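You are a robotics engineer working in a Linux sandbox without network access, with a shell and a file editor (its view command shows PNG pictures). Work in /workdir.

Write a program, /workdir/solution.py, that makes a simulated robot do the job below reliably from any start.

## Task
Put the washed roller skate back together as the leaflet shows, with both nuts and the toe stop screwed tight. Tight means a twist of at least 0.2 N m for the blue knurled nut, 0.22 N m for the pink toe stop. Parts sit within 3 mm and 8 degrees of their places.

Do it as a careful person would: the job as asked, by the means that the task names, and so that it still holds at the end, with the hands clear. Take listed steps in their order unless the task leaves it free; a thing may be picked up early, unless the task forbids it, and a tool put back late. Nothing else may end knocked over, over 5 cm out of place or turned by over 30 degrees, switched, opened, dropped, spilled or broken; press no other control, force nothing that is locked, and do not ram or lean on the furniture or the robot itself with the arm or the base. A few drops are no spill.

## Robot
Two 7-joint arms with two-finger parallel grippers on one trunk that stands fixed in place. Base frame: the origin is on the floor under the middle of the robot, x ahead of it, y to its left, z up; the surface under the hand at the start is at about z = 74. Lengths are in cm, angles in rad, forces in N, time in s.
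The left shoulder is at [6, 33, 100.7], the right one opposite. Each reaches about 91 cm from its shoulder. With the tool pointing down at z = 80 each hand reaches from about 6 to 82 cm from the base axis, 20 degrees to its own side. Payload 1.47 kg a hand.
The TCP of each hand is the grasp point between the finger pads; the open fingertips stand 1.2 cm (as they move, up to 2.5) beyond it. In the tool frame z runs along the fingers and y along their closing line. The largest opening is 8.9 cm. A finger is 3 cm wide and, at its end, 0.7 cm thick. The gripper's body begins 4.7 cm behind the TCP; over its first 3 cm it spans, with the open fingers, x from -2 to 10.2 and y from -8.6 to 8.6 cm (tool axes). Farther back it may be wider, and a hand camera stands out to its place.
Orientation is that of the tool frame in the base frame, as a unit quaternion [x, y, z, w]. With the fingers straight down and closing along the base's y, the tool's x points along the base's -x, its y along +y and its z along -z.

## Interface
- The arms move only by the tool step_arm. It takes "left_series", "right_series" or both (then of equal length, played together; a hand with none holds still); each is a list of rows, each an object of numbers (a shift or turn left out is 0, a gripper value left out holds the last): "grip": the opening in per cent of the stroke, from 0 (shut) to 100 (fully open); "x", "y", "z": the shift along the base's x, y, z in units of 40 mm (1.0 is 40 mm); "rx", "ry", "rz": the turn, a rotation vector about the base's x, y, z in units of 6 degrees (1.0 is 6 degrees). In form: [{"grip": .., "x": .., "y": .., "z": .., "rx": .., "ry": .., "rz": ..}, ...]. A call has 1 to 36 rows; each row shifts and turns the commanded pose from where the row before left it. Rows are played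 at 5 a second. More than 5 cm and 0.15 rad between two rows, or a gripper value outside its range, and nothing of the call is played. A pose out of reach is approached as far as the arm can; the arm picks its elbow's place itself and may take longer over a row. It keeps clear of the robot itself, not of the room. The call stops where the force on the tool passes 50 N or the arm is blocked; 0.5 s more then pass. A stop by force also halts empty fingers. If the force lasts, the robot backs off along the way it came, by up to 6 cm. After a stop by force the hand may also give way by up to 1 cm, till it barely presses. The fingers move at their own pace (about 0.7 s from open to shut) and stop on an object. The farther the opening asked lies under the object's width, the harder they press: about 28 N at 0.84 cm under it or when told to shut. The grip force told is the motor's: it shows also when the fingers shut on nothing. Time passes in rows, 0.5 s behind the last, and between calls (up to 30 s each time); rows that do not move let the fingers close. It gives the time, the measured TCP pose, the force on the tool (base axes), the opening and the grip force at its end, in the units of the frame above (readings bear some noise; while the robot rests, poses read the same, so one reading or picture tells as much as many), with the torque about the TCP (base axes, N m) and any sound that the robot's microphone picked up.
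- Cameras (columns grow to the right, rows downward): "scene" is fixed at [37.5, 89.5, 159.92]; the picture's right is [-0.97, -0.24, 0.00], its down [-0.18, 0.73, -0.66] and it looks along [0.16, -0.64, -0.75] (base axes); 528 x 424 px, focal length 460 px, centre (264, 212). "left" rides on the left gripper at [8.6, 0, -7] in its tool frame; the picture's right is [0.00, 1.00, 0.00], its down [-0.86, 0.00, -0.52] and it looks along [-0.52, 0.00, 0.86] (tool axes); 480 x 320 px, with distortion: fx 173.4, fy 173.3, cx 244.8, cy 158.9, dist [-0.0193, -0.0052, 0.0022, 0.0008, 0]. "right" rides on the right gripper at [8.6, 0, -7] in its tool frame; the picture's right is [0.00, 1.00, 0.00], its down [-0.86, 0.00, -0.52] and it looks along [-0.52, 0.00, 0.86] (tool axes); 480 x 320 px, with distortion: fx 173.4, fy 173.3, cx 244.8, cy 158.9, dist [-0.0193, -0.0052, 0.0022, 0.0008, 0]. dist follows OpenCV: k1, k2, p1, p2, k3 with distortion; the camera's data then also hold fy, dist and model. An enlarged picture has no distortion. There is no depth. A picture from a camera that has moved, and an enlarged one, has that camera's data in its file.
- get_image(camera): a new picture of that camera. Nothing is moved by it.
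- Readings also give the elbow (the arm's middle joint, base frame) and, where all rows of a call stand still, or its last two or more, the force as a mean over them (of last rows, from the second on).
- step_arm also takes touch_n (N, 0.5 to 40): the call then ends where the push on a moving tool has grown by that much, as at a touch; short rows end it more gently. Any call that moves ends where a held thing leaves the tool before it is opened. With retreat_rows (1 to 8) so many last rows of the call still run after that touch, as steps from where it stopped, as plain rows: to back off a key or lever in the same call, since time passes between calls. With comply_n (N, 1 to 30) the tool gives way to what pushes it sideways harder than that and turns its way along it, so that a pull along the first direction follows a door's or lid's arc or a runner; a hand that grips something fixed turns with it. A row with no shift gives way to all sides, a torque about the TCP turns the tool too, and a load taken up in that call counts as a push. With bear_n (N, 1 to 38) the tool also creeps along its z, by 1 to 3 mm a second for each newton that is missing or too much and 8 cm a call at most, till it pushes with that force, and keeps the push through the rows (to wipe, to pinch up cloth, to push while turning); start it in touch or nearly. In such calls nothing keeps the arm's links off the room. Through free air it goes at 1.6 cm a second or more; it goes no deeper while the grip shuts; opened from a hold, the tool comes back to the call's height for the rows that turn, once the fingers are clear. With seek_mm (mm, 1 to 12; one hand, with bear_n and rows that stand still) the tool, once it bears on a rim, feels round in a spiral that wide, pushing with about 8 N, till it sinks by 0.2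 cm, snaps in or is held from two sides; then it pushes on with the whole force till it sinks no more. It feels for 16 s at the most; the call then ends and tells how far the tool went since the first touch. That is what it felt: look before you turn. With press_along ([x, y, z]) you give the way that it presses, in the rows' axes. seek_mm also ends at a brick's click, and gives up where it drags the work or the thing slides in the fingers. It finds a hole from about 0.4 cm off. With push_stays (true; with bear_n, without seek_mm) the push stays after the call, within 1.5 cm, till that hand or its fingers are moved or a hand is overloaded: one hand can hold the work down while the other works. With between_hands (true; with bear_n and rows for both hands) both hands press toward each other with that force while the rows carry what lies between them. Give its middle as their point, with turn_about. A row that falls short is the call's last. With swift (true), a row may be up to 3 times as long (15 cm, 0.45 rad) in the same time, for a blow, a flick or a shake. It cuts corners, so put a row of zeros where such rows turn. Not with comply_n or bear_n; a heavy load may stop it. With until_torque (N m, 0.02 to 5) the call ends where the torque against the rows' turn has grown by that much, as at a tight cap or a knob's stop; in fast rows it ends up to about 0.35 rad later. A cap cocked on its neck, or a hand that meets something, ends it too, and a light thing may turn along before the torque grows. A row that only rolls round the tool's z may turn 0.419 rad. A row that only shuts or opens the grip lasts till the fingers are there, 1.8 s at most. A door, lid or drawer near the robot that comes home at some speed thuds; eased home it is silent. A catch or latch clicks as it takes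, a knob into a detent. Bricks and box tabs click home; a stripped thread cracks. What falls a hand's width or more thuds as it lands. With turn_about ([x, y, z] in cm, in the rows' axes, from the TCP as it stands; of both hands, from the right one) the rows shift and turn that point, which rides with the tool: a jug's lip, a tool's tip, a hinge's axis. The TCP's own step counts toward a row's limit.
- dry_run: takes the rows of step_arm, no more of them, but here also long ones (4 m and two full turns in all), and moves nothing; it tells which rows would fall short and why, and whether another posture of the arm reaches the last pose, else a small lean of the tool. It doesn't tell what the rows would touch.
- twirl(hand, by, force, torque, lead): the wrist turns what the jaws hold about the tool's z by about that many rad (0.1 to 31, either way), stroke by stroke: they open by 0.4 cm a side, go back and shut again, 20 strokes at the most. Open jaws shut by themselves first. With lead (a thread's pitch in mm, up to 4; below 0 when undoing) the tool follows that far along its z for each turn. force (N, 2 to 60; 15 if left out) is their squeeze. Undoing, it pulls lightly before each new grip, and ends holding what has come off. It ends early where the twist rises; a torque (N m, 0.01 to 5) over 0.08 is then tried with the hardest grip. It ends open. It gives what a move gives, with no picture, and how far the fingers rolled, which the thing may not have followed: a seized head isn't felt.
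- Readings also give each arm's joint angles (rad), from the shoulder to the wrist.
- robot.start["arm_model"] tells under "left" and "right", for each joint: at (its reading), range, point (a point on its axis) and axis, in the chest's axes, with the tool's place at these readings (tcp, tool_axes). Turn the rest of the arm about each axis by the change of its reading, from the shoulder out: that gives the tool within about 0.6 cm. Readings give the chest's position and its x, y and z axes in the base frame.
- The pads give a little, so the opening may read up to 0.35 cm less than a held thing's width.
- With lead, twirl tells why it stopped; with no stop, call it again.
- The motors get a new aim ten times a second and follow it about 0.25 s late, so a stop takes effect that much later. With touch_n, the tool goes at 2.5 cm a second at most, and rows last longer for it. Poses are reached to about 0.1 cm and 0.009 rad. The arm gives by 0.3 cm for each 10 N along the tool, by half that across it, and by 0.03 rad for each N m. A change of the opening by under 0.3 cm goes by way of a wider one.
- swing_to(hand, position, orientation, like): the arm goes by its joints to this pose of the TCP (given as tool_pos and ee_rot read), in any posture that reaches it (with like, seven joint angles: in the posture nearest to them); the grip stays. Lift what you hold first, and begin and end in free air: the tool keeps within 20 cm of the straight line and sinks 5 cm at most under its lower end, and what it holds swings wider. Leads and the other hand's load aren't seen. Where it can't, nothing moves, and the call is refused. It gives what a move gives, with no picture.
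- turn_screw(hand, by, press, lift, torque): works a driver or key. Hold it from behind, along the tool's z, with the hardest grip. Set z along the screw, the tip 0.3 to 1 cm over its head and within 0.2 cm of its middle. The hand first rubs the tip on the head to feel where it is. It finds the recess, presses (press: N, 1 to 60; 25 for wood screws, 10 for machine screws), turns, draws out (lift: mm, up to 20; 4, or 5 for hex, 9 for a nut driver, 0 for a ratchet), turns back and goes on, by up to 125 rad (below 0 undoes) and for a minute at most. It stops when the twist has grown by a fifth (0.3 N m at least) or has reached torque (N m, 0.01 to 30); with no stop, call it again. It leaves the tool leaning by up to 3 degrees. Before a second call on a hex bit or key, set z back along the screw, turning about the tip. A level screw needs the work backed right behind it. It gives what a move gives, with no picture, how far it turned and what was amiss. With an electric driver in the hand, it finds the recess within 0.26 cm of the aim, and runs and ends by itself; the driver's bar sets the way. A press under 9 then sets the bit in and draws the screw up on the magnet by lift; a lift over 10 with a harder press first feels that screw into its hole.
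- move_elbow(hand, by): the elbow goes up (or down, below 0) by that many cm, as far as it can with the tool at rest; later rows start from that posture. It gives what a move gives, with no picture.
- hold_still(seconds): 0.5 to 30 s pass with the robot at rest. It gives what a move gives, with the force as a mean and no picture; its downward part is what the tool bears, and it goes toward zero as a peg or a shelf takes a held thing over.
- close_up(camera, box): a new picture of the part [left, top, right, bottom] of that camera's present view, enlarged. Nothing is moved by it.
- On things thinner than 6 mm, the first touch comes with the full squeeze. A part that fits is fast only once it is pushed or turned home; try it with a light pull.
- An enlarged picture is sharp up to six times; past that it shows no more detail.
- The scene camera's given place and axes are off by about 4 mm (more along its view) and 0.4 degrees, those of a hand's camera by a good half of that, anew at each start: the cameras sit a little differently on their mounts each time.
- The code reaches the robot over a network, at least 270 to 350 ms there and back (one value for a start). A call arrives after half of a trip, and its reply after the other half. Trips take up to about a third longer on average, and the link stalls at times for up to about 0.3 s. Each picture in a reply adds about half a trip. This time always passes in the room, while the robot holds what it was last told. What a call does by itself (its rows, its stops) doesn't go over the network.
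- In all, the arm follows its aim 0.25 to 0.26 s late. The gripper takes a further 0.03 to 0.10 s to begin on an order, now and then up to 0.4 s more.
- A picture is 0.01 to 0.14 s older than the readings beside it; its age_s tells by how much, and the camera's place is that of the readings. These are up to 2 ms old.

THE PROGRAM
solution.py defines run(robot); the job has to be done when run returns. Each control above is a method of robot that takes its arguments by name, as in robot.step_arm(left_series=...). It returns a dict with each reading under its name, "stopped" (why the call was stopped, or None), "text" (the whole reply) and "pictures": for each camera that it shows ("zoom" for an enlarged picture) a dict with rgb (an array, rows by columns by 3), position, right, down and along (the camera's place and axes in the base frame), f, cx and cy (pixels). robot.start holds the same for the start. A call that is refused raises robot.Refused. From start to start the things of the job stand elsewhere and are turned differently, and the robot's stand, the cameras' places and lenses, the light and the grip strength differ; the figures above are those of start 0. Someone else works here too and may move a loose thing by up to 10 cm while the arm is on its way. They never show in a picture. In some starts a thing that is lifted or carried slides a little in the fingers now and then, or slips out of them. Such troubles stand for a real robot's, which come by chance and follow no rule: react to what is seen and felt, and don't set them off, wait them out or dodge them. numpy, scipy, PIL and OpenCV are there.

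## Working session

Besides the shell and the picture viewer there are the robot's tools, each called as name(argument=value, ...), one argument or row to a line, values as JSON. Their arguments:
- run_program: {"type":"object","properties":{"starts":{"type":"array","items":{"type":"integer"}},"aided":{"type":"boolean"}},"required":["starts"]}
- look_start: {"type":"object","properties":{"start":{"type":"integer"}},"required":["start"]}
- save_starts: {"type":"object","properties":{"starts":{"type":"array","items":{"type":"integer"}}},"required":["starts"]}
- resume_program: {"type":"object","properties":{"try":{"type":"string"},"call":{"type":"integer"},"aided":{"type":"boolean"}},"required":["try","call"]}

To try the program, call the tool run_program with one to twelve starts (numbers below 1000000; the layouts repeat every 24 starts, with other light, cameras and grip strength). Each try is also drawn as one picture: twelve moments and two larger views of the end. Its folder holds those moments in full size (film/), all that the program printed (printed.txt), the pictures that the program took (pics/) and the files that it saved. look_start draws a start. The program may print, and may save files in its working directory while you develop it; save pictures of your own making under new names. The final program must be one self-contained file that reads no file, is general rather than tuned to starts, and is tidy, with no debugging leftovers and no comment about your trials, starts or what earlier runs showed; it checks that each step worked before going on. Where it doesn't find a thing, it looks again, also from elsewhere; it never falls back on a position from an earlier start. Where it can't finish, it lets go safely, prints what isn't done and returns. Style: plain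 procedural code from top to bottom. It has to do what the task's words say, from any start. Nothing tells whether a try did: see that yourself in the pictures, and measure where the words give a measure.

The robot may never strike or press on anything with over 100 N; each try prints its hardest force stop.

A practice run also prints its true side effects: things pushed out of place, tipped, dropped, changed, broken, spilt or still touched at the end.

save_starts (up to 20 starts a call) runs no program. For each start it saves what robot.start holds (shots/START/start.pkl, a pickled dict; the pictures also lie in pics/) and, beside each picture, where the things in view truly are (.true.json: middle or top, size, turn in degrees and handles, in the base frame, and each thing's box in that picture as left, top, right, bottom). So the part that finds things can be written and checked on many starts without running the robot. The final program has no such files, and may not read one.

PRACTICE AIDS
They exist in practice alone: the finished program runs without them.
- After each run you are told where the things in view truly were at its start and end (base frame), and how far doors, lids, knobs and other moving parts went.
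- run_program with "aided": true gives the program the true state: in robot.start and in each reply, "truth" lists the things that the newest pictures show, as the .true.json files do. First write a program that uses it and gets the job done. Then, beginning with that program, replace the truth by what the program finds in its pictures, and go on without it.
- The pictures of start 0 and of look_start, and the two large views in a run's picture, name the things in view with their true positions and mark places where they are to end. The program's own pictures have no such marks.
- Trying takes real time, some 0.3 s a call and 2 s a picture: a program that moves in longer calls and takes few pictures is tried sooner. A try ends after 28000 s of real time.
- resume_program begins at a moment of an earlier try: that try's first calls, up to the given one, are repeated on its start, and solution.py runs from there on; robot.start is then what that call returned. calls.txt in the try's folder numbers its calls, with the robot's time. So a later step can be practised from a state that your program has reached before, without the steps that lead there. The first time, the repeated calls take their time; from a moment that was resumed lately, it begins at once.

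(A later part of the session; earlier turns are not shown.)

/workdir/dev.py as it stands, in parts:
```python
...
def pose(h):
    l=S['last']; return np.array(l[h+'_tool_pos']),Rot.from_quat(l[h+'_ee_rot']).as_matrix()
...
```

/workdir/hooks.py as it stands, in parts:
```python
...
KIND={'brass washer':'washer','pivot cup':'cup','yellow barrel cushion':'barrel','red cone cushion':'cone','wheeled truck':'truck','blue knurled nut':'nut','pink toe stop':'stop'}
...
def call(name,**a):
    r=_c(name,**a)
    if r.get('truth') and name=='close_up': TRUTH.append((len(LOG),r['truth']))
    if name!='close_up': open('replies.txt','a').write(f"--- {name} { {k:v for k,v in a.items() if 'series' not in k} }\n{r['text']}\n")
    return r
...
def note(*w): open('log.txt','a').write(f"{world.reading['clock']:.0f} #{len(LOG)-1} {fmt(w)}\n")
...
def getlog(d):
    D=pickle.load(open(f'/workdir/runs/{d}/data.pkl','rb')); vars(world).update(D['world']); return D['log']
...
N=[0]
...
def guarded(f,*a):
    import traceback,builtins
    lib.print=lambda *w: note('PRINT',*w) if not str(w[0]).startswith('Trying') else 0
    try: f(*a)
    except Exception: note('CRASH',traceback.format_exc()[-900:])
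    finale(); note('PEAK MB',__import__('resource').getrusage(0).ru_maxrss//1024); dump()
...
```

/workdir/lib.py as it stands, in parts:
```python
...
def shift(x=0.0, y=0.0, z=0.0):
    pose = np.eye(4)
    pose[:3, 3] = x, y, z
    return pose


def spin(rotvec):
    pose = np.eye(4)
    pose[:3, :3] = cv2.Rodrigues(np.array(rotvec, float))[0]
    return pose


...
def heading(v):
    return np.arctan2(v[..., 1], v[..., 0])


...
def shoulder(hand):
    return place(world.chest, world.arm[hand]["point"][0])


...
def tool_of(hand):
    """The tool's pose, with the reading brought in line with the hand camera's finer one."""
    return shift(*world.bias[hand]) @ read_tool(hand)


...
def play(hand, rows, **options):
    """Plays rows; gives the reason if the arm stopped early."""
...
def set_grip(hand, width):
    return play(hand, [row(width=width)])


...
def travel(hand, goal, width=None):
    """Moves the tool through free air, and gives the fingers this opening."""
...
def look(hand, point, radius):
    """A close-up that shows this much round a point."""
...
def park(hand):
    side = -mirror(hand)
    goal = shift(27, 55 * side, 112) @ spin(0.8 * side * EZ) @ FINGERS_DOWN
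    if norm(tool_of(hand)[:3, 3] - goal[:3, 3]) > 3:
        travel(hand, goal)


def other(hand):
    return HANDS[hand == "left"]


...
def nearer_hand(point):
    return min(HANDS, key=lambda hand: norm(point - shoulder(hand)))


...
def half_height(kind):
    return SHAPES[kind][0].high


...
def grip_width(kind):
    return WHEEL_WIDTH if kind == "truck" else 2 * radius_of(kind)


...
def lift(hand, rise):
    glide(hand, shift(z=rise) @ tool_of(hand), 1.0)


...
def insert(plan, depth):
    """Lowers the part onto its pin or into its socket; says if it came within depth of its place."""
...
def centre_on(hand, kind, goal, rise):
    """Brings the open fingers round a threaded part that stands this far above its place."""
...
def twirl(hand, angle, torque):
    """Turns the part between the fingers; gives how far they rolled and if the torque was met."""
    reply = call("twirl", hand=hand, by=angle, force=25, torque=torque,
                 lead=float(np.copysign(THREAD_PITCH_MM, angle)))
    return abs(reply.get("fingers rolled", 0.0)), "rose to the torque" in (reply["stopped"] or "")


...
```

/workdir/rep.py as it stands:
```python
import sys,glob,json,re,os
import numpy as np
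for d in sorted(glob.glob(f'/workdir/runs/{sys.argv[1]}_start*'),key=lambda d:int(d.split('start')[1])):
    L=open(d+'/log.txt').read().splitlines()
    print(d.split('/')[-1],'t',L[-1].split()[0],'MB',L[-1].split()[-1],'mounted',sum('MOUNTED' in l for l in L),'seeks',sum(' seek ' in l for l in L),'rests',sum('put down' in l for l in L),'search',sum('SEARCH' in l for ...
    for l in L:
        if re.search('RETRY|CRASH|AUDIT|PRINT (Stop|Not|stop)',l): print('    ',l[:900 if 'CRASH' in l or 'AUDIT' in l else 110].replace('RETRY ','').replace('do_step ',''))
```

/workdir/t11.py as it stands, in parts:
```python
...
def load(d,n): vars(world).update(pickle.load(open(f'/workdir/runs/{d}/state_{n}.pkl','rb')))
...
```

run_program(
  starts=[7,12,13,17,18,19,20,22,23],
  aided=true,
)

```text
start 7: the program ran to its end; ended at 1620 s after 682 calls; force stops 0; side effects: none; picture: runs/019_start7/film.png
truly, at the start (base frame, cm): brass washer middle [49.0, -11.3, 76.0], turned -96.0 degrees; brass washer middle [48.4, -17.4, 76.0], turned -96.0 degrees; brass washer middle [47.8, -23.6, 76.0], turned -96.0 degrees; brass washer middle [47.2, -29.8, 76.0], turned -96.0 degrees; brass washer middle [56.5, -12.0, 76.0], turned -96.0 degrees; pivot cup middle [77.4, -6.7, 74.9], turned -164.0 degrees; yellow barrel cushion middle [64.8, -31.8, 75.6], turned 14.0 degrees; red cone cushion middle [53.8, -43.8, 74.5], turned 136.0 degrees; wheeled truck middle [64.4, 48.6, 76.6], turned -128.0 degrees; yellow barrel cushion middle [81.0, -26.4, 74.6], turned -83.0 degrees; red cone cushion middle [76.0, -1.7, 74.5], turned -59.0 degrees; wheeled truck middle [76.4, 11.1, 76.6], turned -163.0 degrees; blue knurled nut middle [54.6, -32.8, 75.9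], turned -100.0 degrees; blue knurled nut middle [42.2, -16.1, 75.2], turned 90.0 degrees; pink toe stop middle [75.8, -22.2, 75.4], turned 90.0 degrees; parts board middle [55.6, -21.2, 75.1], turned -96.0 degrees
truly, at the end (base frame, cm): brass washer middle [63.1, 9.9, 89.1], turned -65.0 degrees; brass washer middle [63.0, -0.3, 89.1], turned -66.0 degrees; brass washer middle [63.0, -0.2, 92.5], turned -124.0 degrees; brass washer middle [63.1, 9.9, 92.5], turned -16.0 degrees; brass washer middle [62.9, -7.8, 89.1], turned -171.0 degrees; yellow barrel cushion middle [63.0, -0.2, 89.9], turned 30.0 degrees; red cone cushion middle [63.1, 9.9, 91.7], turned -117.0 degrees; wheeled truck middle [63.1, -2.1, 92.2], turned -88.0 degrees; pivot cup middle [63.1, -3.8, 89.1], turned 159.0 degrees; yellow barrel cushion middle [63.0, 9.9, 89.9], turned -31.0 degrees; wheeled truck middle [62.9, 11.7, 92.2], turned 93.0 degrees; blue knurled nut middle [63.0, 9.9, 93.6], turned -83.0 degrees; blue knurled nut middle [63.0, -0.3, 93.6], turned 21.0 degrees; pink toe stop middle [63.0, -7.8, 90.7], turned 101.0 degrees; truck rest middle [61.0, 34.6, 75.6], turned -117.0 degrees; leaflet middle [96.0, 1.8, 87.3], turned -94.0 degrees

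start 12: the program ran to its end; ended at 1065 s after 592 calls; force stops 0; side effects: none; picture: runs/019_start12/film.png
truly, at the start (base frame, cm): brass washer middle [54.5, -18.3, 76.0], turned -93.0 degrees; brass washer middle [54.2, -24.5, 76.0], turned -93.0 degrees; brass washer middle [53.9, -30.7, 76.0], turned -93.0 degrees; brass washer middle [53.7, -36.9, 76.0], turned -93.0 degrees; brass washer middle [62.0, -18.6, 76.0], turned -93.0 degrees; pivot cup middle [50.5, 15.7, 74.9], turned -125.0 degrees; yellow barrel cushion middle [72.6, -39.2, 75.6], turned -106.0 degrees; red cone cushion middle [43.0, -33.5, 74.5], turned 64.0 degrees; wheeled truck middle [44.2, -1.3, 76.6], turned -166.0 degrees; pivot cup middle [72.0, 36.2, 74.9], turned 47.0 degrees; yellow barrel cushion middle [31.9, -25.6, 74.6], turned -2.0 degrees; red cone cushion middle [67.8, -15.1, 75.2], turned 53.0 degrees; wheeled truck middle [69.2, 6.6, 76.6], turned -133.0 degrees; blue knurled nut middle [69.5, -5.2, 74.9], turned -44.0 degrees; blue knurled nut middle [71.6, -29.1, 75.9], turned 34.0 degrees; pink toe stop middle [88.4, -26.9, 75.4], turned 65.0 degrees
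truly, at the end (base frame, cm): brass washer middle [58.0, -7.8, 89.1], turned -93.0 degrees; brass washer middle [58.0, 9.9, 89.1], turned -48.0 degrees; brass washer middle [53.9, -30.7, 76.0], turned -93.0 degrees; brass washer middle [53.7, -36.9, 76.0], turned -93.0 degrees; brass washer middle [57.9, -0.3, 89.1], turned -93.0 degrees; pivot cup middle [50.5, 15.7, 74.9], turned -125.0 degrees; yellow barrel cushion middle [72.6, -39.2, 75.6], turned -106.0 degrees; red cone cushion middle [43.0, -33.5, 74.5], turned 64.0 degrees; wheeled truck middle [44.2, -1.3, 76.6], turned -166.0 degrees; pivot cup middle [72.0, 36.2, 74.9], turned 47.0 degrees; yellow barrel cushion middle [31.9, -25.6, 74.6], turned -2.0 degrees; red cone cushion middle [67.8, -15.1, 75.2], turned 53.0 degrees; wheeled truck middle [69.2, 6.6, 76.6], turned -133.0 degrees; blue knurled nut middle [69.5, -5.2, 74.9], turned -44.0 degrees; blue knurled nut middle [71.6, -29.1, 75.9], turned 34.0 degrees; pink toe stop middle [97.1, -22.1, 75.4], turned 54.0 degrees

start 13: the program ran to its end; ended at 1880 s after 817 calls; force stops 0; side effects: none; picture: runs/019_start13/film.png
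truly, at the start (base frame, cm): brass washer middle [54.6, -14.0, 76.0], turned -75.0 degrees; brass washer middle [56.3, -20.0, 76.0], turned -75.0 degrees; brass washer middle [57.9, -26.0, 76.0], turned -75.0 degrees; brass washer middle [59.6, -32.0, 76.0], turned -75.0 degrees; brass washer middle [61.8, -12.0, 76.0], turned -75.0 degrees; pivot cup middle [82.7, 40.7, 74.9], turned -15.0 degrees; yellow barrel cushion middle [47.6, -0.2, 74.6], turned -68.0 degrees; red cone cushion middle [53.8, -0.7, 74.5], turned 94.0 degrees; wheeled truck middle [58.2, 50.0, 77.0], turned -93.0 degrees; pivot cup middle [68.8, 7.8, 74.9], turned -125.0 degrees; yellow barrel cushion middle [33.2, -7.7, 74.6], turned 143.0 degrees; wheeled truck middle [35.8, 30.5, 76.6], turned -56.0 degrees; blue knurled nut middle [33.2, -19.9, 74.9], turned 127.0 degrees; blue knurled nut middle [66.5, -11.4, 75.9], turned -29.0 degrees; pink toe stop middle [60.0, -1.0, 75.4], turned -59.0 degrees; parts board middle [64.3, -21.0, 75.1], turned -75.0 degrees
truly, at the end (base frame, cm): brass washer middle [58.1, 19.9, 89.1], turned -51.0 degrees; brass washer middle [58.0, 9.8, 89.1], turned -74.0 degrees; brass washer middle [58.1, 9.7, 92.5], turned -2.0 degrees; brass washer middle [58.1, 19.9, 92.5], turned 18.0 degrees; brass washer middle [57.9, 2.2, 89.1], turned -39.0 degrees; yellow barrel cushion middle [58.0, 19.9, 89.9], turned -52.0 degrees; red cone cushion middle [58.1, 9.7, 91.7], turned 155.0 degrees; wheeled truck middle [57.9, 7.9, 92.2], turned -90.0 degrees; pivot cup middle [58.0, 23.6, 89.0], turned -124.0 degrees; yellow barrel cushion middle [58.0, 9.8, 89.9], turned -172.0 degrees; red cone cushion middle [58.0, 19.9, 91.7], turned -128.0 degrees; wheeled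 truck middle [58.1, 21.9, 92.2], turned 90.0 degrees; blue knurled nut middle [58.0, 19.9, 93.6], turned 143.0 degrees; blue knurled nut middle [58.0, 9.7, 93.6], turned -14.0 degrees; pink toe stop middle [58.0, 2.2, 90.7], turned -51.0 degrees; truck rest middle [53.1, 38.4, 75.6], turned -60.0 degrees

start 17: the program ran to its end; ended at 1686 s after 726 calls; force stops 0; side effects: none; picture: runs/019_start17/film.png
truly, at the start (base frame, cm): brass washer middle [54.1, -3.8, 76.0], turned -93.0 degrees; brass washer middle [53.7, -10.0, 76.0], turned -93.0 degrees; brass washer middle [53.4, -16.2, 76.0], turned -93.0 degrees; brass washer middle [53.0, -22.4, 76.0], turned -93.0 degrees; brass washer middle [61.6, -4.3, 76.0], turned -93.0 degrees; pivot cup middle [46.4, 23.9, 74.9], turned -129.0 degrees; yellow barrel cushion middle [72.7, 3.0, 74.6], turned -162.0 degrees; red cone cushion middle [64.7, -34.0, 74.5], turned 98.0 degrees; wheeled truck middle [54.9, 54.1, 77.0], turned -44.0 degrees; yellow barrel cushion middle [78.9, -13.1, 74.6], turned 99.0 degrees; red cone cushion middle [67.7, 4.1, 74.5], turned -61.0 degrees; wheeled truck middle [47.9, 33.6, 76.6], turned -101.0 degrees; blue knurled nut middle [84.2, -5.5, 74.9], turned 117.0 degrees; pink toe stop middle [31.8, -6.2, 75.4], turned 14.0 degrees; parts board middle [61.0, -13.5, 75.1], turned -93.0 degrees
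truly, at the end (base frame, cm): brass washer middle [58.1, 2.2, 89.1], turned 174.0 degrees; brass washer middle [58.0, 9.7, 89.1], turned -62.0 degrees; brass washer middle [58.0, 9.7, 92.5], turned -137.0 degrees; brass washer middle [58.0, 19.9, 92.5], turned 46.0 degrees; pivot cup middle [58.0, 6.1, 89.0], turned -98.0 degrees; yellow barrel cushion middle [57.9, 9.7, 89.9], turned -131.0 degrees; red cone cushion middle [58.0, 20.0, 91.7], turned 100.0 degrees; wheeled truck middle [58.1, 7.8, 92.2], turned -89.0 degrees; yellow barrel cushion middle [57.9, 19.9, 89.9], turned 116.0 degrees; red cone cushion middle [58.0, 9.7, 91.7], turned 14.0 degrees; wheeled truck middle [57.9, 21.8, 92.2], turned 93.0 degrees; blue knurled nut middle [58.0, 19.9, 93.6], turned -90.0 degrees; blue knurled nut middle [58.0, 9.7, 93.6], turned 132.0 degrees; pink toe stop middle [58.0, 2.2, 90.7], turned 40.0 degrees; parts board middle [61.0, -13.5, 75.1], turned -93.0 degrees; leaflet middle [88.7, 22.3, 87.3], turned -93.0 degrees

start 18: the program ran to its end; ended at 2001 s after 901 calls; force stops 0; side effects: none; picture: runs/019_start18/film.png
truly, at the start (base frame, cm): brass washer middle [53.5, 1.3, 76.0], turned -90.0 degrees; brass washer middle [53.5, -4.9, 76.0], turned -90.0 degrees; brass washer middle [53.5, -11.1, 76.0], turned -90.0 degrees; brass washer middle [53.5, -17.3, 76.0], turned -90.0 degrees; brass washer middle [61.0, 1.3, 76.0], turned -90.0 degrees; pivot cup middle [70.2, 43.1, 74.9], turned 170.0 degrees; yellow barrel cushion middle [68.7, 24.0, 74.6], turned 20.0 degrees; red cone cushion middle [47.8, 14.0, 74.5], turned 77.0 degrees; wheeled truck middle [56.8, 56.0, 77.6], turned 40.0 degrees; yellow barrel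 cushion middle [75.3, 13.0, 74.6], turned 101.0 degrees; red cone cushion middle [71.9, 33.3, 74.5], turned -160.0 degrees; wheeled truck middle [73.5, 57.9, 76.6], turned 2.0 degrees; blue knurled nut middle [38.8, -15.4, 74.9], turned 118.0 degrees; blue knurled nut middle [65.9, 0.0, 75.9], turned -88.0 degrees; pink toe stop middle [68.8, -25.8, 75.4], turned 108.0 degrees; truck rest middle [51.7, 54.5, 75.6], turned -129.0 degrees
truly, at the end (base frame, cm): brass washer middle [57.9, 19.7, 89.1], turned -75.0 degrees; brass washer middle [57.9, 29.9, 89.1], turned -44.0 degrees; brass washer middle [58.0, 19.8, 92.5], turned -131.0 degrees; brass washer middle [58.1, 29.9, 92.5], turned -132.0 degrees; brass washer middle [58.0, 12.2, 89.1], turned -76.0 degrees; pivot cup middle [58.0, 16.1, 89.1], turned 64.0 degrees; yellow barrel cushion middle [58.0, 19.7, 89.9], turned 54.0 degrees; red cone cushion middle [58.0, 19.7, 91.7], turned 58.0 degrees; wheeled truck middle [58.1, 31.7, 92.2], turned 92.0 degrees; pivot cup middle [58.0, 33.4, 89.0], turned 162.0 degrees; yellow barrel cushion middle [58.0, 29.8, 89.9], turned 132.0 degrees; red cone cushion middle [57.9, 29.9, 91.7], turned 67.0 degrees; wheeled truck middle [58.0, 17.7, 92.2], turned -89.0 degrees; blue knurled nut middle [58.0, 29.9, 93.6], turned 93.0 degrees; blue knurled nut middle [58.0, 19.7, 93.6], turned -90.0 degrees; pink toe stop middle [58.0, 12.2, 90.7], turned 151.0 degrees

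start 19: the program ran to its end; ended at 1705 s after 721 calls; force stops 0; side effects: none; picture: runs/019_start19/film.png
truly, at the start (base frame, cm): brass washer middle [51.2, -1.8, 76.0], turned -112.0 degrees; brass washer middle [48.9, -7.5, 76.0], turned -112.0 degrees; brass washer middle [46.6, -13.3, 76.0], turned -112.0 degrees; brass washer middle [44.2, -19.0, 76.0], turned -112.0 degrees; brass washer middle [58.2, -4.6, 76.0], turned -112.0 degrees; pivot cup middle [73.2, 45.9, 74.9], turned 50.0 degrees; yellow barrel cushion middle [71.1, 8.1, 74.6], turned 60.0 degrees; red cone cushion middle [81.3, -18.7, 74.5], turned -173.0 degrees; wheeled truck middle [83.9, 49.4, 76.6], turned -140.0 degrees; pivot cup middle [66.2, 27.9, 74.9], turned -1.0 degrees; yellow barrel cushion middle [80.9, -13.3, 74.6], turned 161.0 degrees; red cone cushion middle [62.5, 26.4, 74.5], turned -91.0 degrees; wheeled truck middle [42.3, 21.2, 76.6], turned -123.0 degrees; blue knurled nut middle [81.5, -27.2, 74.9], turned 159.0 degrees; blue knurled nut middle [73.4, 19.1, 74.9], turned 77.0 degrees; pink toe stop middle [69.9, -35.8, 75.4], turned -164.0 degrees
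truly, at the end (base frame, cm): brass washer middle [58.0, 2.2, 89.1], turned -111.0 degrees; brass washer middle [57.9, 9.7, 89.1], turned -86.0 degrees; brass washer middle [58.0, 9.8, 92.5], turned -160.0 degrees; brass washer middle [58.0, 19.9, 92.5], turned -143.0 degrees; brass washer middle [58.0, 19.9, 89.1], turned -21.0 degrees; pivot cup middle [58.1, 6.2, 89.1], turned -55.0 degrees; red cone cushion middle [58.0, 19.9, 91.7], turned -25.0 degrees; wheeled truck middle [58.1, 7.8, 92.2], turned -87.0 degrees; pivot cup middle [58.0, 23.5, 89.0], turned 73.0 degrees; yellow barrel cushion middle [58.0, 9.7, 89.9], turned -168.0 degrees; red cone cushion middle [58.0, 9.7, 91.7], turned -121.0 degrees; wheeled truck middle [58.0, 21.7, 92.2], turned 91.0 degrees; blue knurled nut middle [58.0, 9.7, 93.6], turned 116.0 degrees; blue knurled nut middle [58.0, 19.9, 93.6], turned -34.0 degrees; pink toe stop middle [58.0, 2.2, 90.7], turned -137.0 degrees; parts board middle [54.7, -13.2, 75.1], turned -112.0 degrees

start 20: the program ran to its end; ended at 1816 s after 812 calls; force stops 0; side effects: none; picture: runs/019_start20/film.png
truly, at the start (base frame, cm): brass washer middle [56.6, -9.9, 76.0], turned -91.0 degrees; brass washer middle [56.5, -16.1, 76.0], turned -91.0 degrees; brass washer middle [56.5, -22.3, 76.0], turned -91.0 degrees; brass washer middle [56.4, -28.5, 76.0], turned -91.0 degrees; brass washer middle [64.1, -10.0, 76.0], turned -91.0 degrees; yellow barrel cushion middle [47.2, -2.5, 74.6], turned -175.0 degrees; red cone cushion middle [60.7, -41.6, 74.5], turned -142.0 degrees; wheeled truck middle [71.7, 44.7, 76.6], turned 12.0 degrees; pivot cup middle [38.5, 34.7, 74.9], turned -41.0 degrees; yellow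 barrel cushion middle [77.2, -12.5, 75.1], turned -60.0 degrees; red cone cushion middle [72.0, 10.1, 74.5], turned -166.0 degrees; wheeled truck middle [48.9, 45.5, 77.0], turned -21.0 degrees; blue knurled nut middle [36.5, 5.1, 74.9], turned -158.0 degrees; blue knurled nut middle [64.9, 1.9, 74.9], turned -124.0 degrees; pink toe stop middle [63.9, -26.8, 76.4], turned -47.0 degrees; truck rest middle [58.0, 38.0, 75.6], turned -90.0 degrees
truly, at the end (base frame, cm): brass washer middle [57.9, -2.8, 89.1], turned -77.0 degrees; brass washer middle [58.1, 14.9, 89.1], turned -53.0 degrees; brass washer middle [57.9, 4.7, 92.5], turned -14.0 degrees; brass washer middle [58.0, 14.9, 92.5], turned 1.0 degrees; yellow barrel cushion middle [58.0, 15.0, 89.9], turned -99.0 degrees; red cone cushion middle [57.9, 4.7, 91.7], turned -35.0 degrees; wheeled truck middle [58.1, 3.0, 92.2], turned -89.0 degrees; pivot cup middle [58.0, 1.2, 89.1], turned -127.0 degrees; yellow barrel cushion middle [58.0, 4.8, 89.9], turned -9.0 degrees; red cone cushion middle [57.9, 14.9, 91.7], turned 121.0 degrees; wheeled truck middle [58.0, 16.8, 92.2], turned 88.0 degrees; blue knurled nut middle [58.0, 14.9, 93.6], turned -142.0 degrees; blue knurled nut middle [58.0, 4.7, 93.6], turned 18.0 degrees; pink toe stop middle [58.0, -2.8, 90.7], turned -29.0 degrees; truck rest middle [58.0, 38.0, 75.6], turned -90.0 degrees; leaflet middle [91.8, 13.6, 87.3], turned -91.0 degrees

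start 22: the program ran to its end; ended at 1772 s after 763 calls; force stops 0; side effects: none; picture: runs/019_start22/film.png
truly, at the start (base frame, cm): brass washer middle [56.6, -10.4, 76.0], turned -88.0 degrees; brass washer middle [56.8, -16.5, 76.0], turned -88.0 degrees; brass washer middle [57.0, -22.7, 76.0], turned -88.0 degrees; brass washer middle [57.2, -28.9, 76.0], turned -88.0 degrees; brass washer middle [64.1, -10.1, 76.0], turned -88.0 degrees; pivot cup middle [69.1, 26.9, 74.9], turned -76.0 degrees; yellow barrel cushion middle [67.4, -42.9, 74.6], turned 107.0 degrees; red cone cushion middle [48.9, -40.7, 74.5], turned 165.0 degrees; wheeled truck middle [42.3, 38.9, 76.7], turned -30.0 degrees; pivot cup middle [77.3, 43.4, 74.9], turned -131.0 degrees; yellow barrel cushion middle [51.7, 7.2, 74.6], turned -88.0 degrees; red cone cushion middle [48.8, 3.0, 74.5], turned 174.0 degrees; wheeled truck middle [46.9, 23.0, 77.0], turned 112.0 degrees; blue knurled nut middle [76.1, 7.2, 74.9], turned -168.0 degrees; blue knurled nut middle [76.9, -0.6, 74.9], turned 93.0 degrees; pink toe stop middle [85.7, -34.7, 75.4], turned 179.0 degrees
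truly, at the end (base frame, cm): brass washer middle [63.1, 14.9, 89.1], turned -27.0 degrees; brass washer middle [63.0, 4.8, 89.1], turned -67.0 degrees; brass washer middle [63.0, 4.7, 92.5], turned -128.0 degrees; brass washer middle [63.0, 14.9, 92.5], turned 131.0 degrees; brass washer middle [62.9, -2.8, 89.1], turned -87.0 degrees; yellow barrel cushion middle [63.0, 4.7, 89.9], turned 139.0 degrees; red cone cushion middle [63.0, 15.0, 91.7], turned -178.0 degrees; wheeled truck middle [63.2, 2.9, 92.2], turned -87.0 degrees; pivot cup middle [63.1, 1.1, 89.1], turned 127.0 degrees; yellow barrel cushion middle [63.1, 14.9, 89.9], turned -27.0 degrees; red cone cushion middle [63.0, 4.7, 91.7], turned 144.0 degrees; wheeled truck middle [62.9, 16.8, 92.2], turned 89.0 degrees; blue knurled nut middle [63.0, 4.7, 93.6], turned -160.0 degrees; blue knurled nut middle [63.0, 14.9, 93.6], turned 74.0 degrees; pink toe stop middle [63.0, -2.8, 90.7], turned -167.0 degrees; parts board middle [64.5, -19.7, 75.1], turned -88.0 degrees

start 23: the program ran to its end; ended at 1905 s after 727 calls; force stops 0; side effects: none; picture: runs/019_start23/film.png
truly, at the start (base frame, cm): brass washer middle [40.6, -23.5, 76.0], turned -83.0 degrees; brass washer middle [41.3, -29.7, 76.0], turned -83.0 degrees; brass washer middle [42.0, -35.8, 76.0], turned -83.0 degrees; brass washer middle [42.8, -42.0, 76.0], turned -83.0 degrees; brass washer middle [48.1, -22.6, 76.0], turned -83.0 degrees; pivot cup middle [67.5, -11.4, 74.9], turned -61.0 degrees; yellow barrel cushion middle [46.2, -32.6, 75.6], turned 45.0 degrees; red cone cushion middle [53.7, -49.1, 74.5], turned -160.0 degrees; wheeled truck middle [74.3, 28.8, 76.6], turned 154.0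 degrees; pivot cup middle [62.6, 46.7, 74.9], turned -19.0 degrees; yellow barrel cushion middle [68.5, -24.7, 74.6], turned 78.0 degrees; red cone cushion middle [78.0, -29.6, 74.5], turned -85.0 degrees; wheeled truck middle [40.6, 13.0, 76.6], turned 83.0 degrees; blue knurled nut middle [74.0, -3.9, 74.9], turned 56.0 degrees; blue knurled nut middle [53.7, -31.8, 75.9], turned 8.0 degrees; pink toe stop middle [71.1, 1.7, 75.4], turned -1.0 degrees
truly, at the end (base frame, cm): brass washer middle [57.9, 9.9, 89.1], turned -53.0 degrees; brass washer middle [58.1, -0.2, 89.1], turned -13.0 degrees; brass washer middle [58.1, 9.9, 92.5], turned 6.0 degrees; brass washer middle [58.0, -0.3, 92.5], turned 14.0 degrees; brass washer middle [58.1, -7.7, 89.1], turned -84.0 degrees; pivot cup middle [57.9, -3.9, 89.0], turned -18.0 degrees; yellow barrel cushion middle [58.0, -0.2, 89.9], turned 102.0 degrees; red cone cushion middle [58.0, -0.2, 91.7], turned -57.0 degrees; wheeled truck middle [57.9, -2.2, 92.2], turned -91.0 degrees; yellow barrel cushion middle [58.0, 9.9, 89.9], turned 126.0 degrees; red cone cushion middle [57.9, 9.9, 91.7], turned 7.0 degrees; wheeled truck middle [58.0, 11.7, 92.2], turned 89.0 degrees; blue knurled nut middle [58.0, 9.9, 93.6], turned 21.0 degrees; blue knurled nut middle [58.0, -0.3, 93.6], turned 4.0 degrees; pink toe stop middle [58.0, -7.8, 90.7], turned -38.0 degrees; leaflet middle [91.9, 6.9, 87.3], turned -90.0 degrees
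```

```bash
cd /workdir && python3 rep.py 019
```

```text
019_start7 t 1619 MB 318 mounted 16 seeks 0 rests 2 search 0 twirl ['25.10', '38.29', '37.93']
     1547 #256 AUDIT stop 25.10 -0.15/88 -0.37/88 -0.40/89 -0.08/89 -0.17/90 -0.06/90 -0.06/91 -0.34/93 -0.13/94 -0.22/96 -0.18/98 -0.14/100
     1577 #270 AUDIT nut 38.29 0.01/16 -0.16/16 -0.09/16 -0.07/17 -0.09/17 -0.13/18 -0.10/18 -0.23/19 -0.15/19 -0.10/20 -0.09/20 -0.16/21
     1616 #285 AUDIT nut 37.93 -0.01/-92 -0.03/-92 -0.05/-92 -0.10/-92 -0.10/-91 -0.13/-91 -0.12/-91 -0.09/-90 -0.16/-89 -0.19/-88 -0.15/-86 -0.08/-84
019_start12 t 1064 MB 317 mounted 3 seeks 0 rests 0 search 42 twirl []
     448 #133 the stop is not seen where it was
     466 #141 no hand can get at the stop
     474 #144 no hand can get at the stop
     482 #147 no hand can get at the stop
     490 #150 no hand can get at the stop
     498 #153 no hand can get at the stop
     681 #197 no hand can get at the stop
     876 #242 no hand can get at the stop
     1060 #287 no hand can get at the stop
     1060 #287 PRINT Stopped because no hand can get at the stop
     1060 #287 PRINT Not done: toe stop, pivot cups, yellow cushions, trucks, red cushions, upper washers, nuts
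019_start13 t 1879 MB 317 mounted 16 seeks 5 rests 4 search 0 twirl ['25.19', '40.89', '38.17']
     1087 #223 the arm fell short of its goal
     1811 #302 AUDIT stop 25.19 0.13/-51 -0.19/-51 -0.28/-51 -0.04/-51 -0.16/-51 -0.16/-51 -0.20/-51 -0.24/-51 -0.22/-51 -0.17/-51 -0.14/-51 -0.07/-51
     1844 #317 AUDIT nut 40.89 0.02/-17 0.01/-17 0.05/-17 -0.02/-17 0.16/-17 0.04/-17 0.09/-17 -0.03/-17 -0.03/-17 -0.16/-17 -0.08/-16 -0.18/-15
     1876 #332 AUDIT nut 38.17 0.02/142 0.00/142 -0.08/142 0.00/142 0.00/142 -0.04/142 0.09/142 -0.01/142 -0.01/142 0.07/142 -0.01/142 -0.11/142
019_start17 t 1685 MB 315 mounted 16 seeks 3 rests 2 search 0 twirl ['25.10', '38.07', '37.94']
     1352 #242 the nut is not between the fingers
     1621 #271 AUDIT stop 25.10 -0.22/28 -0.32/28 -0.13/28 -0.08/28 -0.29/29 -0.22/29 -0.10/29 -0.20/31 -0.07/33 -0.06/34 -0.10/36 -0.16/38
     1654 #286 AUDIT nut 38.07 0.03/-97 -0.16/-97 -0.09/-97 -0.12/-96 -0.08/-96 -0.19/-95 -0.08/-95 -0.15/-94 -0.26/-93 -0.12/-92 -0.12/-92 -0.10/-91
     1682 #300 AUDIT nut 37.94 0.02/130 0.13/130 -0.02/130 0.00/130 -0.01/130 -0.04/130 -0.03/130 -0.05/130 -0.02/130 -0.02/130 -0.06/130 -0.08/131
019_start18 t 2000 MB 317 mounted 16 seeks 2 rests 2 search 5 twirl ['25.45', '38.28', '38.28']
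     654 #143 the arm stopped in row 22 (left hand): the held thing left the tool; the commanded pose
     824 #179 the cup is not seen where it was
     880 #186 the arm stopped in row 15 (right hand): the held thing left the tool; the commanded pos
     1089 #227 the arm stopped in row 12 (left hand): the held thing left the tool; the commanded pos
     1184 #244 the arm stopped in row 6 (left hand): the held thing left the tool; the commanded pose
     1638 #300 the nut is not seen where it was
     1932 #336 AUDIT stop 25.45 0.02/139 -0.20/139 -0.10/140 -0.23/140 -0.26/140 -0.39/141 -0.17/141 -0.31/143 -0.24/144 -0.12/146 -0.23/148 -0.13/150
     1965 #351 AUDIT nut 38.28 -0.07/-97 -0.17/-97 -0.13/-97 -0.25/-96 -0.07/-96 -0.06/-95 -0.06/-95 -0.23/-94 -0.13/-93 -0.22/-92 -0.21/-92 -0.13/-91
     1996 #366 AUDIT nut 38.28 0.01/88 -0.13/88 -0.06/88 -0.03/89 -0.12/89 -0.10/89 -0.14/90 -0.06/90 -0.11/91 -0.13/91 -0.14/92 -0.06/92
019_start19 t 1705 MB 317 mounted 16 seeks 1 rests 1 search 0 twirl ['25.08', '38.85', '37.94']
     823 #168 the arm stopped in row 9 (left hand): the held thing left the tool; the commanded pose 
     900 #182 the truck is not between the fingers
     1023 #203 the arm stopped in row 23 (right hand): the held thing left the tool; the commanded po
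     1641 #272 AUDIT stop 25.08 0.04/-149 -0.20/-149 -0.33/-149 -0.12/-148 -0.11/-148 -0.33/-147 -0.22/-147 -0.35/-145 -0.19/-144 -0.16/-142 -0.20/-140 -0.18/-138
     1672 #286 AUDIT nut 38.85 0.01/-35 -0.03/-35 -0.04/-35 -0.13/-35 -0.12/-34 0.07/-34 -0.05/-34 -0.01/-34 -0.04/-34 -0.04/-34 -0.03/-34 0.07/-34
     1702 #300 AUDIT nut 37.94 0.01/109 -0.07/109 -0.17/110 -0.17/110 -0.13/111 -0.10/111 -0.19/111 -0.11/112 -0.15/113 -0.20/114 -0.11/114 -0.08/115
019_start20 t 1815 MB 317 mounted 16 seeks 8 rests 2 search 4 twirl ['25.29', '37.94', '37.93']
     898 #185 the barrel is not seen where it was
     1743 #296 AUDIT stop 25.29 0.09/-32 -0.14/-32 -0.10/-32 -0.20/-32 -0.12/-32 -0.22/-32 -0.19/-32 -0.19/-32 -0.14/-32 -0.11/-32 -0.16/-31 -0.32/-31
     1782 #311 AUDIT nut 37.94 -0.02/9 -0.08/9 -0.05/9 -0.06/10 -0.05/10 -0.06/10 -0.08/10 -0.14/11 -0.17/12 -0.14/13 -0.13/15 -0.12/16
     1812 #326 AUDIT nut 37.93 0.02/-145 -0.03/-145 0.02/-145 -0.05/-145 -0.05/-144 -0.06/-144 -0.07/-144 -0.04/-143 -0.05/-143 -0.06/-143 -0.07/-142 -0.08/-142
019_start22 t 1771 MB 317 mounted 16 seeks 6 rests 2 search 0 twirl ['25.29', '37.94', '37.93']
     646 #133 the cup is not seen where it was
     1198 #225 the fingers missed the washer
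     1699 #275 AUDIT stop 25.29 0.18/-169 -0.31/-169 -0.18/-169 -0.18/-168 -0.42/-168 -0.11/-168 -0.12/-168 -0.31/-168 -0.30/-167 -0.31/-167 -0.33/-167 -0.21/-167
     1736 #289 AUDIT nut 37.94 0.03/71 -0.11/71 -0.09/71 -0.09/72 -0.11/72 -0.01/72 -0.09/72 -0.06/73 -0.10/73 -0.10/73 -0.08/74 -0.03/74
     1767 #304 AUDIT nut 37.93 -0.08/-173 -0.03/-173 -0.16/-173 -0.16/-172 -0.09/-172 -0.04/-171 -0.09/-171 -0.19/-169 -0.11/-167 -0.14/-165 -0.19/-164 -0.10/-162
019_start23 t 1904 MB 315 mounted 16 seeks 9 rests 0 search 0 twirl ['24.92', '44.07', '55.00']
     1806 #267 AUDIT stop 24.92 -0.18/-51 -0.38/-51 -0.47/-50 -0.46/-50 -0.41/-49 -0.13/-49 -0.31/-49 -0.25/-47 -0.24/-45 -0.14/-44 -0.20/-42 -0.22/-40
     1851 #281 AUDIT nut 44.07 0.00/14 0.01/14 0.00/14 -0.04/14 -0.07/14 -0.08/15 -0.07/15 -0.18/15 -0.16/16 -0.23/17 -0.20/18 -0.15/19
     1900 #296 AUDIT nut 55.00 0.01/1 0.11/1 0.02/1 0.10/1 0.08/1 0.12/1 0.02/1 -0.06/1 -0.12/1 -0.11/2 -0.17/2 -0.21/3
```

```bash
cd /workdir
cat > turns.py <<'E'
from hooks import *
import glob
for d in sorted(sum([glob.glob(f'runs/{r}_start*') for r in sys.argv[1:]],[])):
    if not os.path.exists(d+'/data.pkl'): continue
    D=pickle.load(open(d+'/data.pkl','rb')); T=dict(D['truth']); L=[l.split() for l in open(d+'/log.txt')]
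    cur=None; out=[]
    for i,l in enumerate(L):
        if l[2:3]==['PLAN'] and l[3] in THREADED and float(l[-2].strip(']'))>85: cur=(l[3],float(l[-3])); seq=[]; prev=0
        if l[2:3]==['twirl']:
            n=int(l[1][1:]); ys=[[t['yaw'] for t in T.get(m,[]) if KIND.get(t['name'])==cur[0] and abs(t['centre'][1]-cur[1])<1 and t['centre'][2]>88] for m in (n,n+1)]
            r=np.degrees(float(l[3])-prev); prev=float(l[3])
            if all(ys): dy=ys[0][0]-ys[1][0]; seq.append((dy,r))
            if l[4]=='rose':
                tot=sum(a for a,_ in seq); out.append(f"{cur[0]} {prev:.2f} true{(tot+180)%360-180:+.0f} lost "+','.join(f'{(r-a+180)%360-180:.0f}' for a,r in seq))
    print(d[5:],' | '.join(out))
E
python3 turns.py 018 019; grep -A30 "^--- twirl" runs/019_start20/replies.txt | grep -E "^clock|rolled|strokes|^--- twirl" | tr '\n' ' ' | sed 's/--- twirl/\n/g' | cut -c1-150
```

```text
018_start10 stop 25.29 true+20 lost -1,-10 | nut 42.47 true+24 lost 1,2,50,-164 | nut 38.55 true+22 lost 1,12,13
018_start11 stop 25.39 true+19 lost -0,-4 | nut 38.21 true+23 lost -4,-2,12 | nut 37.93 true+24 lost 1,2,-14
018_start14 stop 25.27 true+16 lost 1,-9 | nut 38.12 true+23 lost 2,1,-2 | nut 38.17 true+23 lost -1,0,5
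018_start15 stop 25.17 true+22 lost -1,-19 | nut 41.66 true+21 lost -1,0,58,149 | nut 38.29 true+18 lost 2,4,10
018_start16 stop 24.56 true+13 lost 1,-47 | nut 38.17 true+21 lost -2,-1,9 | nut 38.08 true+24 lost 5,0,-7
018_start21 stop 25.10 true+18 lost -1,-19 | nut 58.47 true+33 lost 7,0,44,19,7 | nut 59.53 true+27 lost -0,-3,61,18,68
018_start3 stop 25.29 true+17 lost -0,-8 | nut 58.85 true+29 lost 2,0,54,18,29 | nut 37.80 true+21 lost 2,1,-18
018_start4 stop 25.19 true+14 lost -0,-11 | nut 37.93 true+21 lost 2,10,-20 | nut 37.94 true+21 lost 2,11,-20
018_start7 stop 25.38 true+18 lost -2,-2
018_start9 stop 25.10 true+18 lost -2,-18 | nut 38.55 true+20 lost -0,1,27 | nut 41.63 true+25 lost 4,1,50,145
019_start12 
019_start13 stop 25.19 true+22 lost -1,-18 | nut 40.89 true+25 lost 4,1,40,113 | nut 38.17 true+20 lost 3,0,4
019_start17 stop 25.10 true+15 lost -1,-16 | nut 38.07 true+23 lost -0,-1,-1 | nut 37.94 true+22 lost 3,1,-12
019_start18 stop 25.45 true+14 lost 7,-3 | nut 38.28 true+23 lost -1,-8,19 | nut 38.28 true+22 lost -1,0,12
019_start19 stop 25.08 true+15 lost -2,-16 | nut 38.85 true+21 lost 1,0,43,1 | nut 37.94 true+20 lost -3,-6,3
019_start20 stop 25.29 true+17 lost -0,-8 | nut 37.94 true+19 lost 2,4,-11 | nut 37.93 true+19 lost 3,0,-9
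019_start22 stop 25.29 true+18 lost -0,-9 | nut 37.94 true+23 lost -3,-1,-5 | nut 37.93 true+22 lost 1,11,-21
019_start23 stop 24.92 true+15 lost -4,-23 | nut 44.07 true+27 lost 7,0,41,-70 | nut 55.00 true+31 lost -1,0,58,132,51
019_start7 stop 25.10 true+16 lost -1,-17 | nut 38.29 true+21 lost -5,-1,19 | nut 37.93 true+19 lost -0,2,-8

 {'hand': 'right', 'by': 13.0, 'force': 25, 'torque': 0.32, 'lead': 1.06} clock: 633.5 fingers rolled: 13.003 strokes: 6 clock: 635.0 
 {'hand': 'right', 'by': 13.0, 'force': 25, 'torque': 0.32, 'lead': 1.06} clock: 694.9 fingers rolled: 12.287 strokes: 7 clock: 696.4 
 {'hand': 'left', 'by': 13.0, 'force': 25, 'torque': 0.30000000000000004, 'lead': 1.06} clock: 1395.5 fingers rolled: 13.003 strokes: 6 
 {'hand': 'left', 'by': 13.0, 'force': 25, 'torque': 0.30000000000000004, 'lead': 1.06} clock: 1446.6 fingers rolled: 13.003 strokes: 6 
 {'hand': 'left', 'by': 13.0, 'force': 25, 'torque': 0.30000000000000004, 'lead': 1.06} clock: 1504.8 fingers rolled: 11.938 strokes: 7 clock: 1506.2 
 {'hand': 'left', 'by': 13.0, 'force': 25, 'torque': 0.30000000000000004, 'lead': 1.06} clock: 1598.0 fingers rolled: 13.003 strokes: 6 
 {'hand': 'left', 'by': 13.0, 'force': 25, 'torque': 0.30000000000000004, 'lead': 1.06} clock: 1648.8 fingers rolled: 13.003 strokes: 6 
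 {'hand': 'left', 'by': 13.0, 'force': 25, 'torque': 0.30000000000000004, 'lead': 1.06} clock: 1707.2 fingers rolled: 11.921 strokes: 7 clock: 1708.6 
```

```bash
cd /workdir && grep -n twirl runs/019_start7/calls.txt | tr '\n' ';'; grep -E "PLAN nut|twirl" runs/019_start7/log.txt | cut -c1-140; cat > solution.py <<'E'
import sys; sys.path.insert(0,'/workdir')
from hooks import *
import hooks
def curve(part,steps):
    k=part.kind; h=nearer_hand(part.pose[:3,3]); park(other(h))
    ab=(world.skate_for[h]@part.goal)[:3,3]+(half_height(k)+4)*EZ
    travel(h,shift(*ab)@spin(heading(ab-shoulder(h))*EZ)@FINGERS_DOWN,grip_width(k)+1); centre_on(h,k,part.goal,.05)
    def yaw():
        look(h,part.pose[:3,3],3)
        y=[t['yaw'] for t in TRUTH[-1][1] if KIND.get(t['name'])==k and abs(t['centre'][1]-part.pose[1,3])<1]; return y[0] if y else 999
    y0=yaw()
    for step,n in steps:
        set_grip(h,0); out=[]
        for i in range(n):
            play(h,[row(turn=(0,0,np.radians(step)/2))]*2); q=[world.reading[h+'_wrist_torque'][2]]
            if 'sound' in world.reading['text']: out.append('SOUND')
            for _ in range(7): lib.call('hold_still',seconds=.5); q.append(world.reading[h+'_wrist_torque'][2])
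            out.append('%+d:%.2f(%.2f)'%((y0-yaw()+180)%360-180,np.mean(q),np.std(q)))
        hooks.note('AUDIT',k,step,*out); set_grip(h,grip_width(k)+1)
    out=[]
    set_grip(h,0); play(h,[row(turn=(0,0,.1))]*12); set_grip(h,grip_width(k)+1)
    for t in (.05,.1,.15,.2,.25,.3,.35,.4,.5):
        set_grip(h,0); s=play(h,[row(turn=(0,0,-.012))]*(72 if t<.1 else 30),until_torque=t); set_grip(h,grip_width(k)+1)
        out.append('%.2f%s:%+d'%(t,'' if s else '(no stop)',(y0-yaw()+180)%360-180))
    hooks.note('AUDIT until',k,*out); lift(h,4)
def go(robot):
    getlog('019_start7'); world.robot=robot; world.reading.update(robot.start)
    for h in HANDS:
        if tool_of(h)[2,3]<100: lift(h,4)
    P=[p for p in world.mounted if p.kind in THREADED]
    for p in (P[1],P[0]): curve(p,[(4,10),(-3,24)])
def run(robot): guarded(go,robot)
E
```

```text
254:254 492.1 s twirl;258:258 554.7 s twirl;540:540 1181.4 s twirl;542:542 1232.7 s twirl;544:544 1292.0 s twirl;572:572 1397.3 s twirl;576:576 1450.2 s twirl;578:578 1508.4 s twirl;492 #128 twirl 13.00 None [.07 .04 2.94] 5.39
555 #130 twirl 25.10 rose [.02 .01 2.57] 5.43
1012 #209 PLAN nut [42.3 -16.06 75.28] 93 left 40 [-.16 -.00 2.64] 2.48 1.30 3.50 3.16 [38 -2 75.03] 11
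1082 #216 PLAN nut [38.01 -2.07 74.9] 0 right 0 [.00 -.00 2.34] 2.48 1.30 3.50 5.50 [62.99 -.29 93.58] 0
1181 #226 twirl 13.00 None [.04 -.03 3.14] 3.72
1233 #227 twirl 26.01 None [.04 -.03 2.92] 3.72
1292 #228 twirl 38.29 rose [.00 -.05 2.69] 3.72
1294 #229 PLAN nut [54.65 -32.85 75.9] 0 right -10 [-.08 -.00 2.34] 2.48 1.30 3.50 5.32 [63 9.91 93.58] 0
1397 #238 twirl 13.00 None [.04 .04 2.97] 3.81
1450 #240 twirl 26.01 None [-.03 .03 2.83] 3.81
1508 #241 twirl 37.93 rose [.04 -.04 2.52] 3.81
```

```bash
cd /workdir && sed -i 's/for p in (P\[1\],P\[0\])/for p in (P[2],P[0])/' solution.py && python3 -c "import solution"
```

```text
(no output)
```

resume_program(
  try="019_start7",
  call=578,
  aided=true,
)

```text
start 7: the program ran to its end; ended at 2476 s after 715 calls; force stops 0; side effects: none; picture: runs/020_start7/film.png
truly, at the start (base frame, cm): brass washer middle [49.0, -11.3, 76.0], turned -96.0 degrees; brass washer middle [48.4, -17.4, 76.0], turned -96.0 degrees; brass washer middle [47.8, -23.6, 76.0], turned -96.0 degrees; brass washer middle [47.2, -29.8, 76.0], turned -96.0 degrees; brass washer middle [56.5, -12.0, 76.0], turned -96.0 degrees; pivot cup middle [77.4, -6.7, 74.9], turned -164.0 degrees; yellow barrel cushion middle [64.8, -31.8, 75.6], turned 14.0 degrees; red cone cushion middle [53.8, -43.8, 74.5], turned 136.0 degrees; wheeled truck middle [64.4, 48.6, 76.6], turned -128.0 degrees; yellow barrel cushion middle [81.0, -26.4, 74.6], turned -83.0 degrees; red cone cushion middle [76.0, -1.7, 74.5], turned -59.0 degrees; wheeled truck middle [76.4, 11.1, 76.6], turned -163.0 degrees; blue knurled nut middle [54.6, -32.8, 75.9], turned -100.0 degrees; blue knurled nut middle [42.2, -16.1, 75.2], turned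 90.0 degrees; pink toe stop middle [75.8, -22.2, 75.4], turned 90.0 degrees; parts board middle [55.6, -21.2, 75.1], turned -96.0 degrees
truly, at the end (base frame, cm): brass washer middle [63.0, 9.9, 89.1], turned -67.0 degrees; brass washer middle [63.0, -0.3, 89.1], turned -66.0 degrees; brass washer middle [63.0, -0.2, 92.5], turned -127.0 degrees; brass washer middle [63.0, 9.9, 92.5], turned -41.0 degrees; brass washer middle [62.9, -7.8, 89.1], turned -171.0 degrees; pivot cup middle [63.1, 13.5, 89.1], turned -126.0 degrees; yellow barrel cushion middle [63.0, -0.2, 89.9], turned 29.0 degrees; red cone cushion middle [63.0, 9.9, 91.7], turned -133.0 degrees; wheeled truck middle [63.1, -2.1, 92.2], turned -89.0 degrees; pivot cup middle [63.1, -3.8, 89.0], turned 158.0 degrees; yellow barrel cushion middle [62.9, 9.9, 89.9], turned -37.0 degrees; red cone cushion middle [63.0, -0.3, 91.7], turned -132.0 degrees; wheeled truck middle [63.1, 11.7, 92.2], turned 84.0 degrees; blue knurled nut middle [63.0, 9.9, 93.6], turned -99.0 degrees; blue knurled nut middle [63.0, -0.3, 93.6], turned 3.0 degrees; pink toe stop middle [63.0, -7.8, 90.7], turned 76.0 degrees
```

```bash
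cd /workdir; grep -E "AUDIT|CRASH" runs/020_start7/log.txt | sed 's/0\././g'
```

```text
1632 #12 AUDIT nut 4 -1:-.02(.05) -3:-.04(.08) -7:-.03(.05) -12:-.04(.04) -16:-.04(.04) -20:-.04(.02) -24:-.03(.02) -28:-.04(.02) -32:-.03(.02) -36:-.02(.02)
1906 #36 AUDIT nut -3 -33:.00(.02) -30:.02(.03) -27:.03(.01) -24:.03(.03) -21:.03(.03) -19:.04(.01) -16:.06(.03) -14:.07(.03) -11:.07(.04) -9:.07(.03) -6:.09(.05) -3:.09(.04) -1:.13(.08) +0:.13(.04) +2:.11(.08) +3:.10(.03) +3:.11(.05) +4:.08(.05) +4:.08(.06) +4:.02(.08) +4:.04(.07) +4:.02(.05) +4:-.01(.03) +3:-.04(.03)
2010 #45 AUDIT until nut .05:-51 .10(no stop):-31 .15:-22 .20:-15 .25:-11 .30:-4 .35(no stop):+3 .40(no stop):+3 .50(no stop):+8
2142 #58 AUDIT stop 4 -4:-.11(.10) -9:-.06(.07) -13:-.07(.03) -17:-.06(.03) -21:-.05(.02) -25:-.04(.02) -29:-.04(.03) -33:-.04(.02) -37:-.04(.02) -41:-.04(.02)
2415 #82 AUDIT stop -3 -38:.01(.02) -36:.01(.01) -33:.01(.02) -30:.03(.03) -27:.02(.04) -24:.03(.02) -21:.02(.01) -18:.04(.02) -16:.03(.03) -13:.06(.05) -13:.03(.04) -10:.08(.05) -7:.11(.05) -5:.07(.08) -2:.13(.16) +0:.09(.20) +2:.05(.19) +5:.24(.20) +7:.35(.18) +9:.32(.25) +11:.33(.17) +11:.25(.23) +11:.19(.18) +12:.18(.17)
2473 #91 AUDIT until stop .05:+11 .10:+11 .15:+11 .20:+11 .25:+11 .30(no stop):+12 .35:+12 .40:+12 .50:+12
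```

```bash
cd /workdir
cat > exp.py <<'E'
from hooks import *
import hooks
class X:
    def __init__(s,part,base,rise=.05):
        s.p=part; s.k=k=part.kind; s.h=h=nearer_hand(part.pose[:3,3]); park(other(h)); s.w=grip_width(k)
        s.ab=(world.skate_for[h]@part.goal)[:3,3]+(half_height(k)+4)*EZ
        s.home(rise); s.y0=0; s.y0=base-s.th()
    def home(s,rise=.05):
        if tool_of(s.h)[2,3]<s.ab[2]-.5: lift(s.h,2)
        travel(s.h,shift(*s.ab)@spin(heading(s.ab-shoulder(s.h))*EZ)@FINGERS_DOWN,s.w+1); centre_on(s.h,s.k,s.p.goal,rise)
    def th(s):
        look(s.h,s.p.pose[:3,3],3)
        y=[t['yaw'] for t in TRUTH[-1][1] if KIND.get(t['name'])==s.k and abs(t['centre'][1]-s.p.pose[1,3])<1]
        return int((s.y0-y[0]+180)%360-180) if y else 999
    def roll(s,a,step=.1,back=True,**o):
        n=max(1,int(round(abs(a)/step))); set_grip(s.h,0); st=play(s.h,[row(turn=(0,0,-a/n))]*n,**o); t=world.reading['text']; set_grip(s.h,s.w+1)
        if 'sound' in t or 'crack' in t: hooks.note('AUDIT SOUND',t[-150:])
        if back: m=int(abs(a)/.4)+1; play(s.h,[row(turn=(0,0,a/m))]*m)
        return s.th()
    def pad(s,n,press):
        T=tool_of(s.h); y=T[:3,1]; t=np.cross(-EZ,-y); out=[]; f0=np.array(lib.call('hold_still',seconds=2)[s.h+'_mean force'])
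        play(s.h,[row(.05*y)]*20,touch_n=3); play(s.h,[row(press/5*y)]*5)
        for i in range(n):
            st=play(s.h,[row(.04*t)]*2+[row()]*6); f=np.array(world.reading[s.h+'_mean force'])-f0
            out.append('%+d:%.2f/%.0f'%(s.th(),-f@t*s.w/200,-f@y))
            if st: out.append(st[:60]); break
        hooks.note('AUDIT pad',s.k,*out); play(s.h,[row(-(press+.4)/4*y)]*4); s.home()
def start(robot):
    getlog('019_start7'); world.robot=robot; world.reading.update(robot.start)
    for h in HANDS:
        if tool_of(h)[2,3]<100: lift(h,4)
    return [p for p in world.mounted if p.kind in THREADED]
E
cat > solution.py <<'E'
import sys; sys.path.insert(0,'/workdir')
from exp import *
def go(robot):
    P=start(robot); N=hooks.note
    x=X(P[2],19); x.roll(-.5); x.pad(17,.5)
    x.roll(-np.radians(x.th()-10)); N('AUDIT fast',[x.roll(.8,.4) for _ in range(6)])
    x.roll(-np.radians(x.th()-10)); N('AUDIT slow',[x.roll(.8,.05) for _ in range(4)])
    x.roll(-np.radians(x.th()-10)); x.home(-.4); N('AUDIT deep fast',[x.roll(.8,.4) for _ in range(4)])
    x.roll(-np.radians(x.th()-10)); x.home()
    for _ in range(2):
        r=lib.call('twirl',hand=x.h,by=3,force=60,torque=.8); N('AUDIT twirl',x.th(),r['text'].split('chest axes')[1][55:])
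    lift(x.h,4); x=X(P[0],16); x.roll(-.4); x.pad(19,.5)
def run(robot): guarded(go,robot)
E
python3 -c "import solution"
```

```text
(no output)
```

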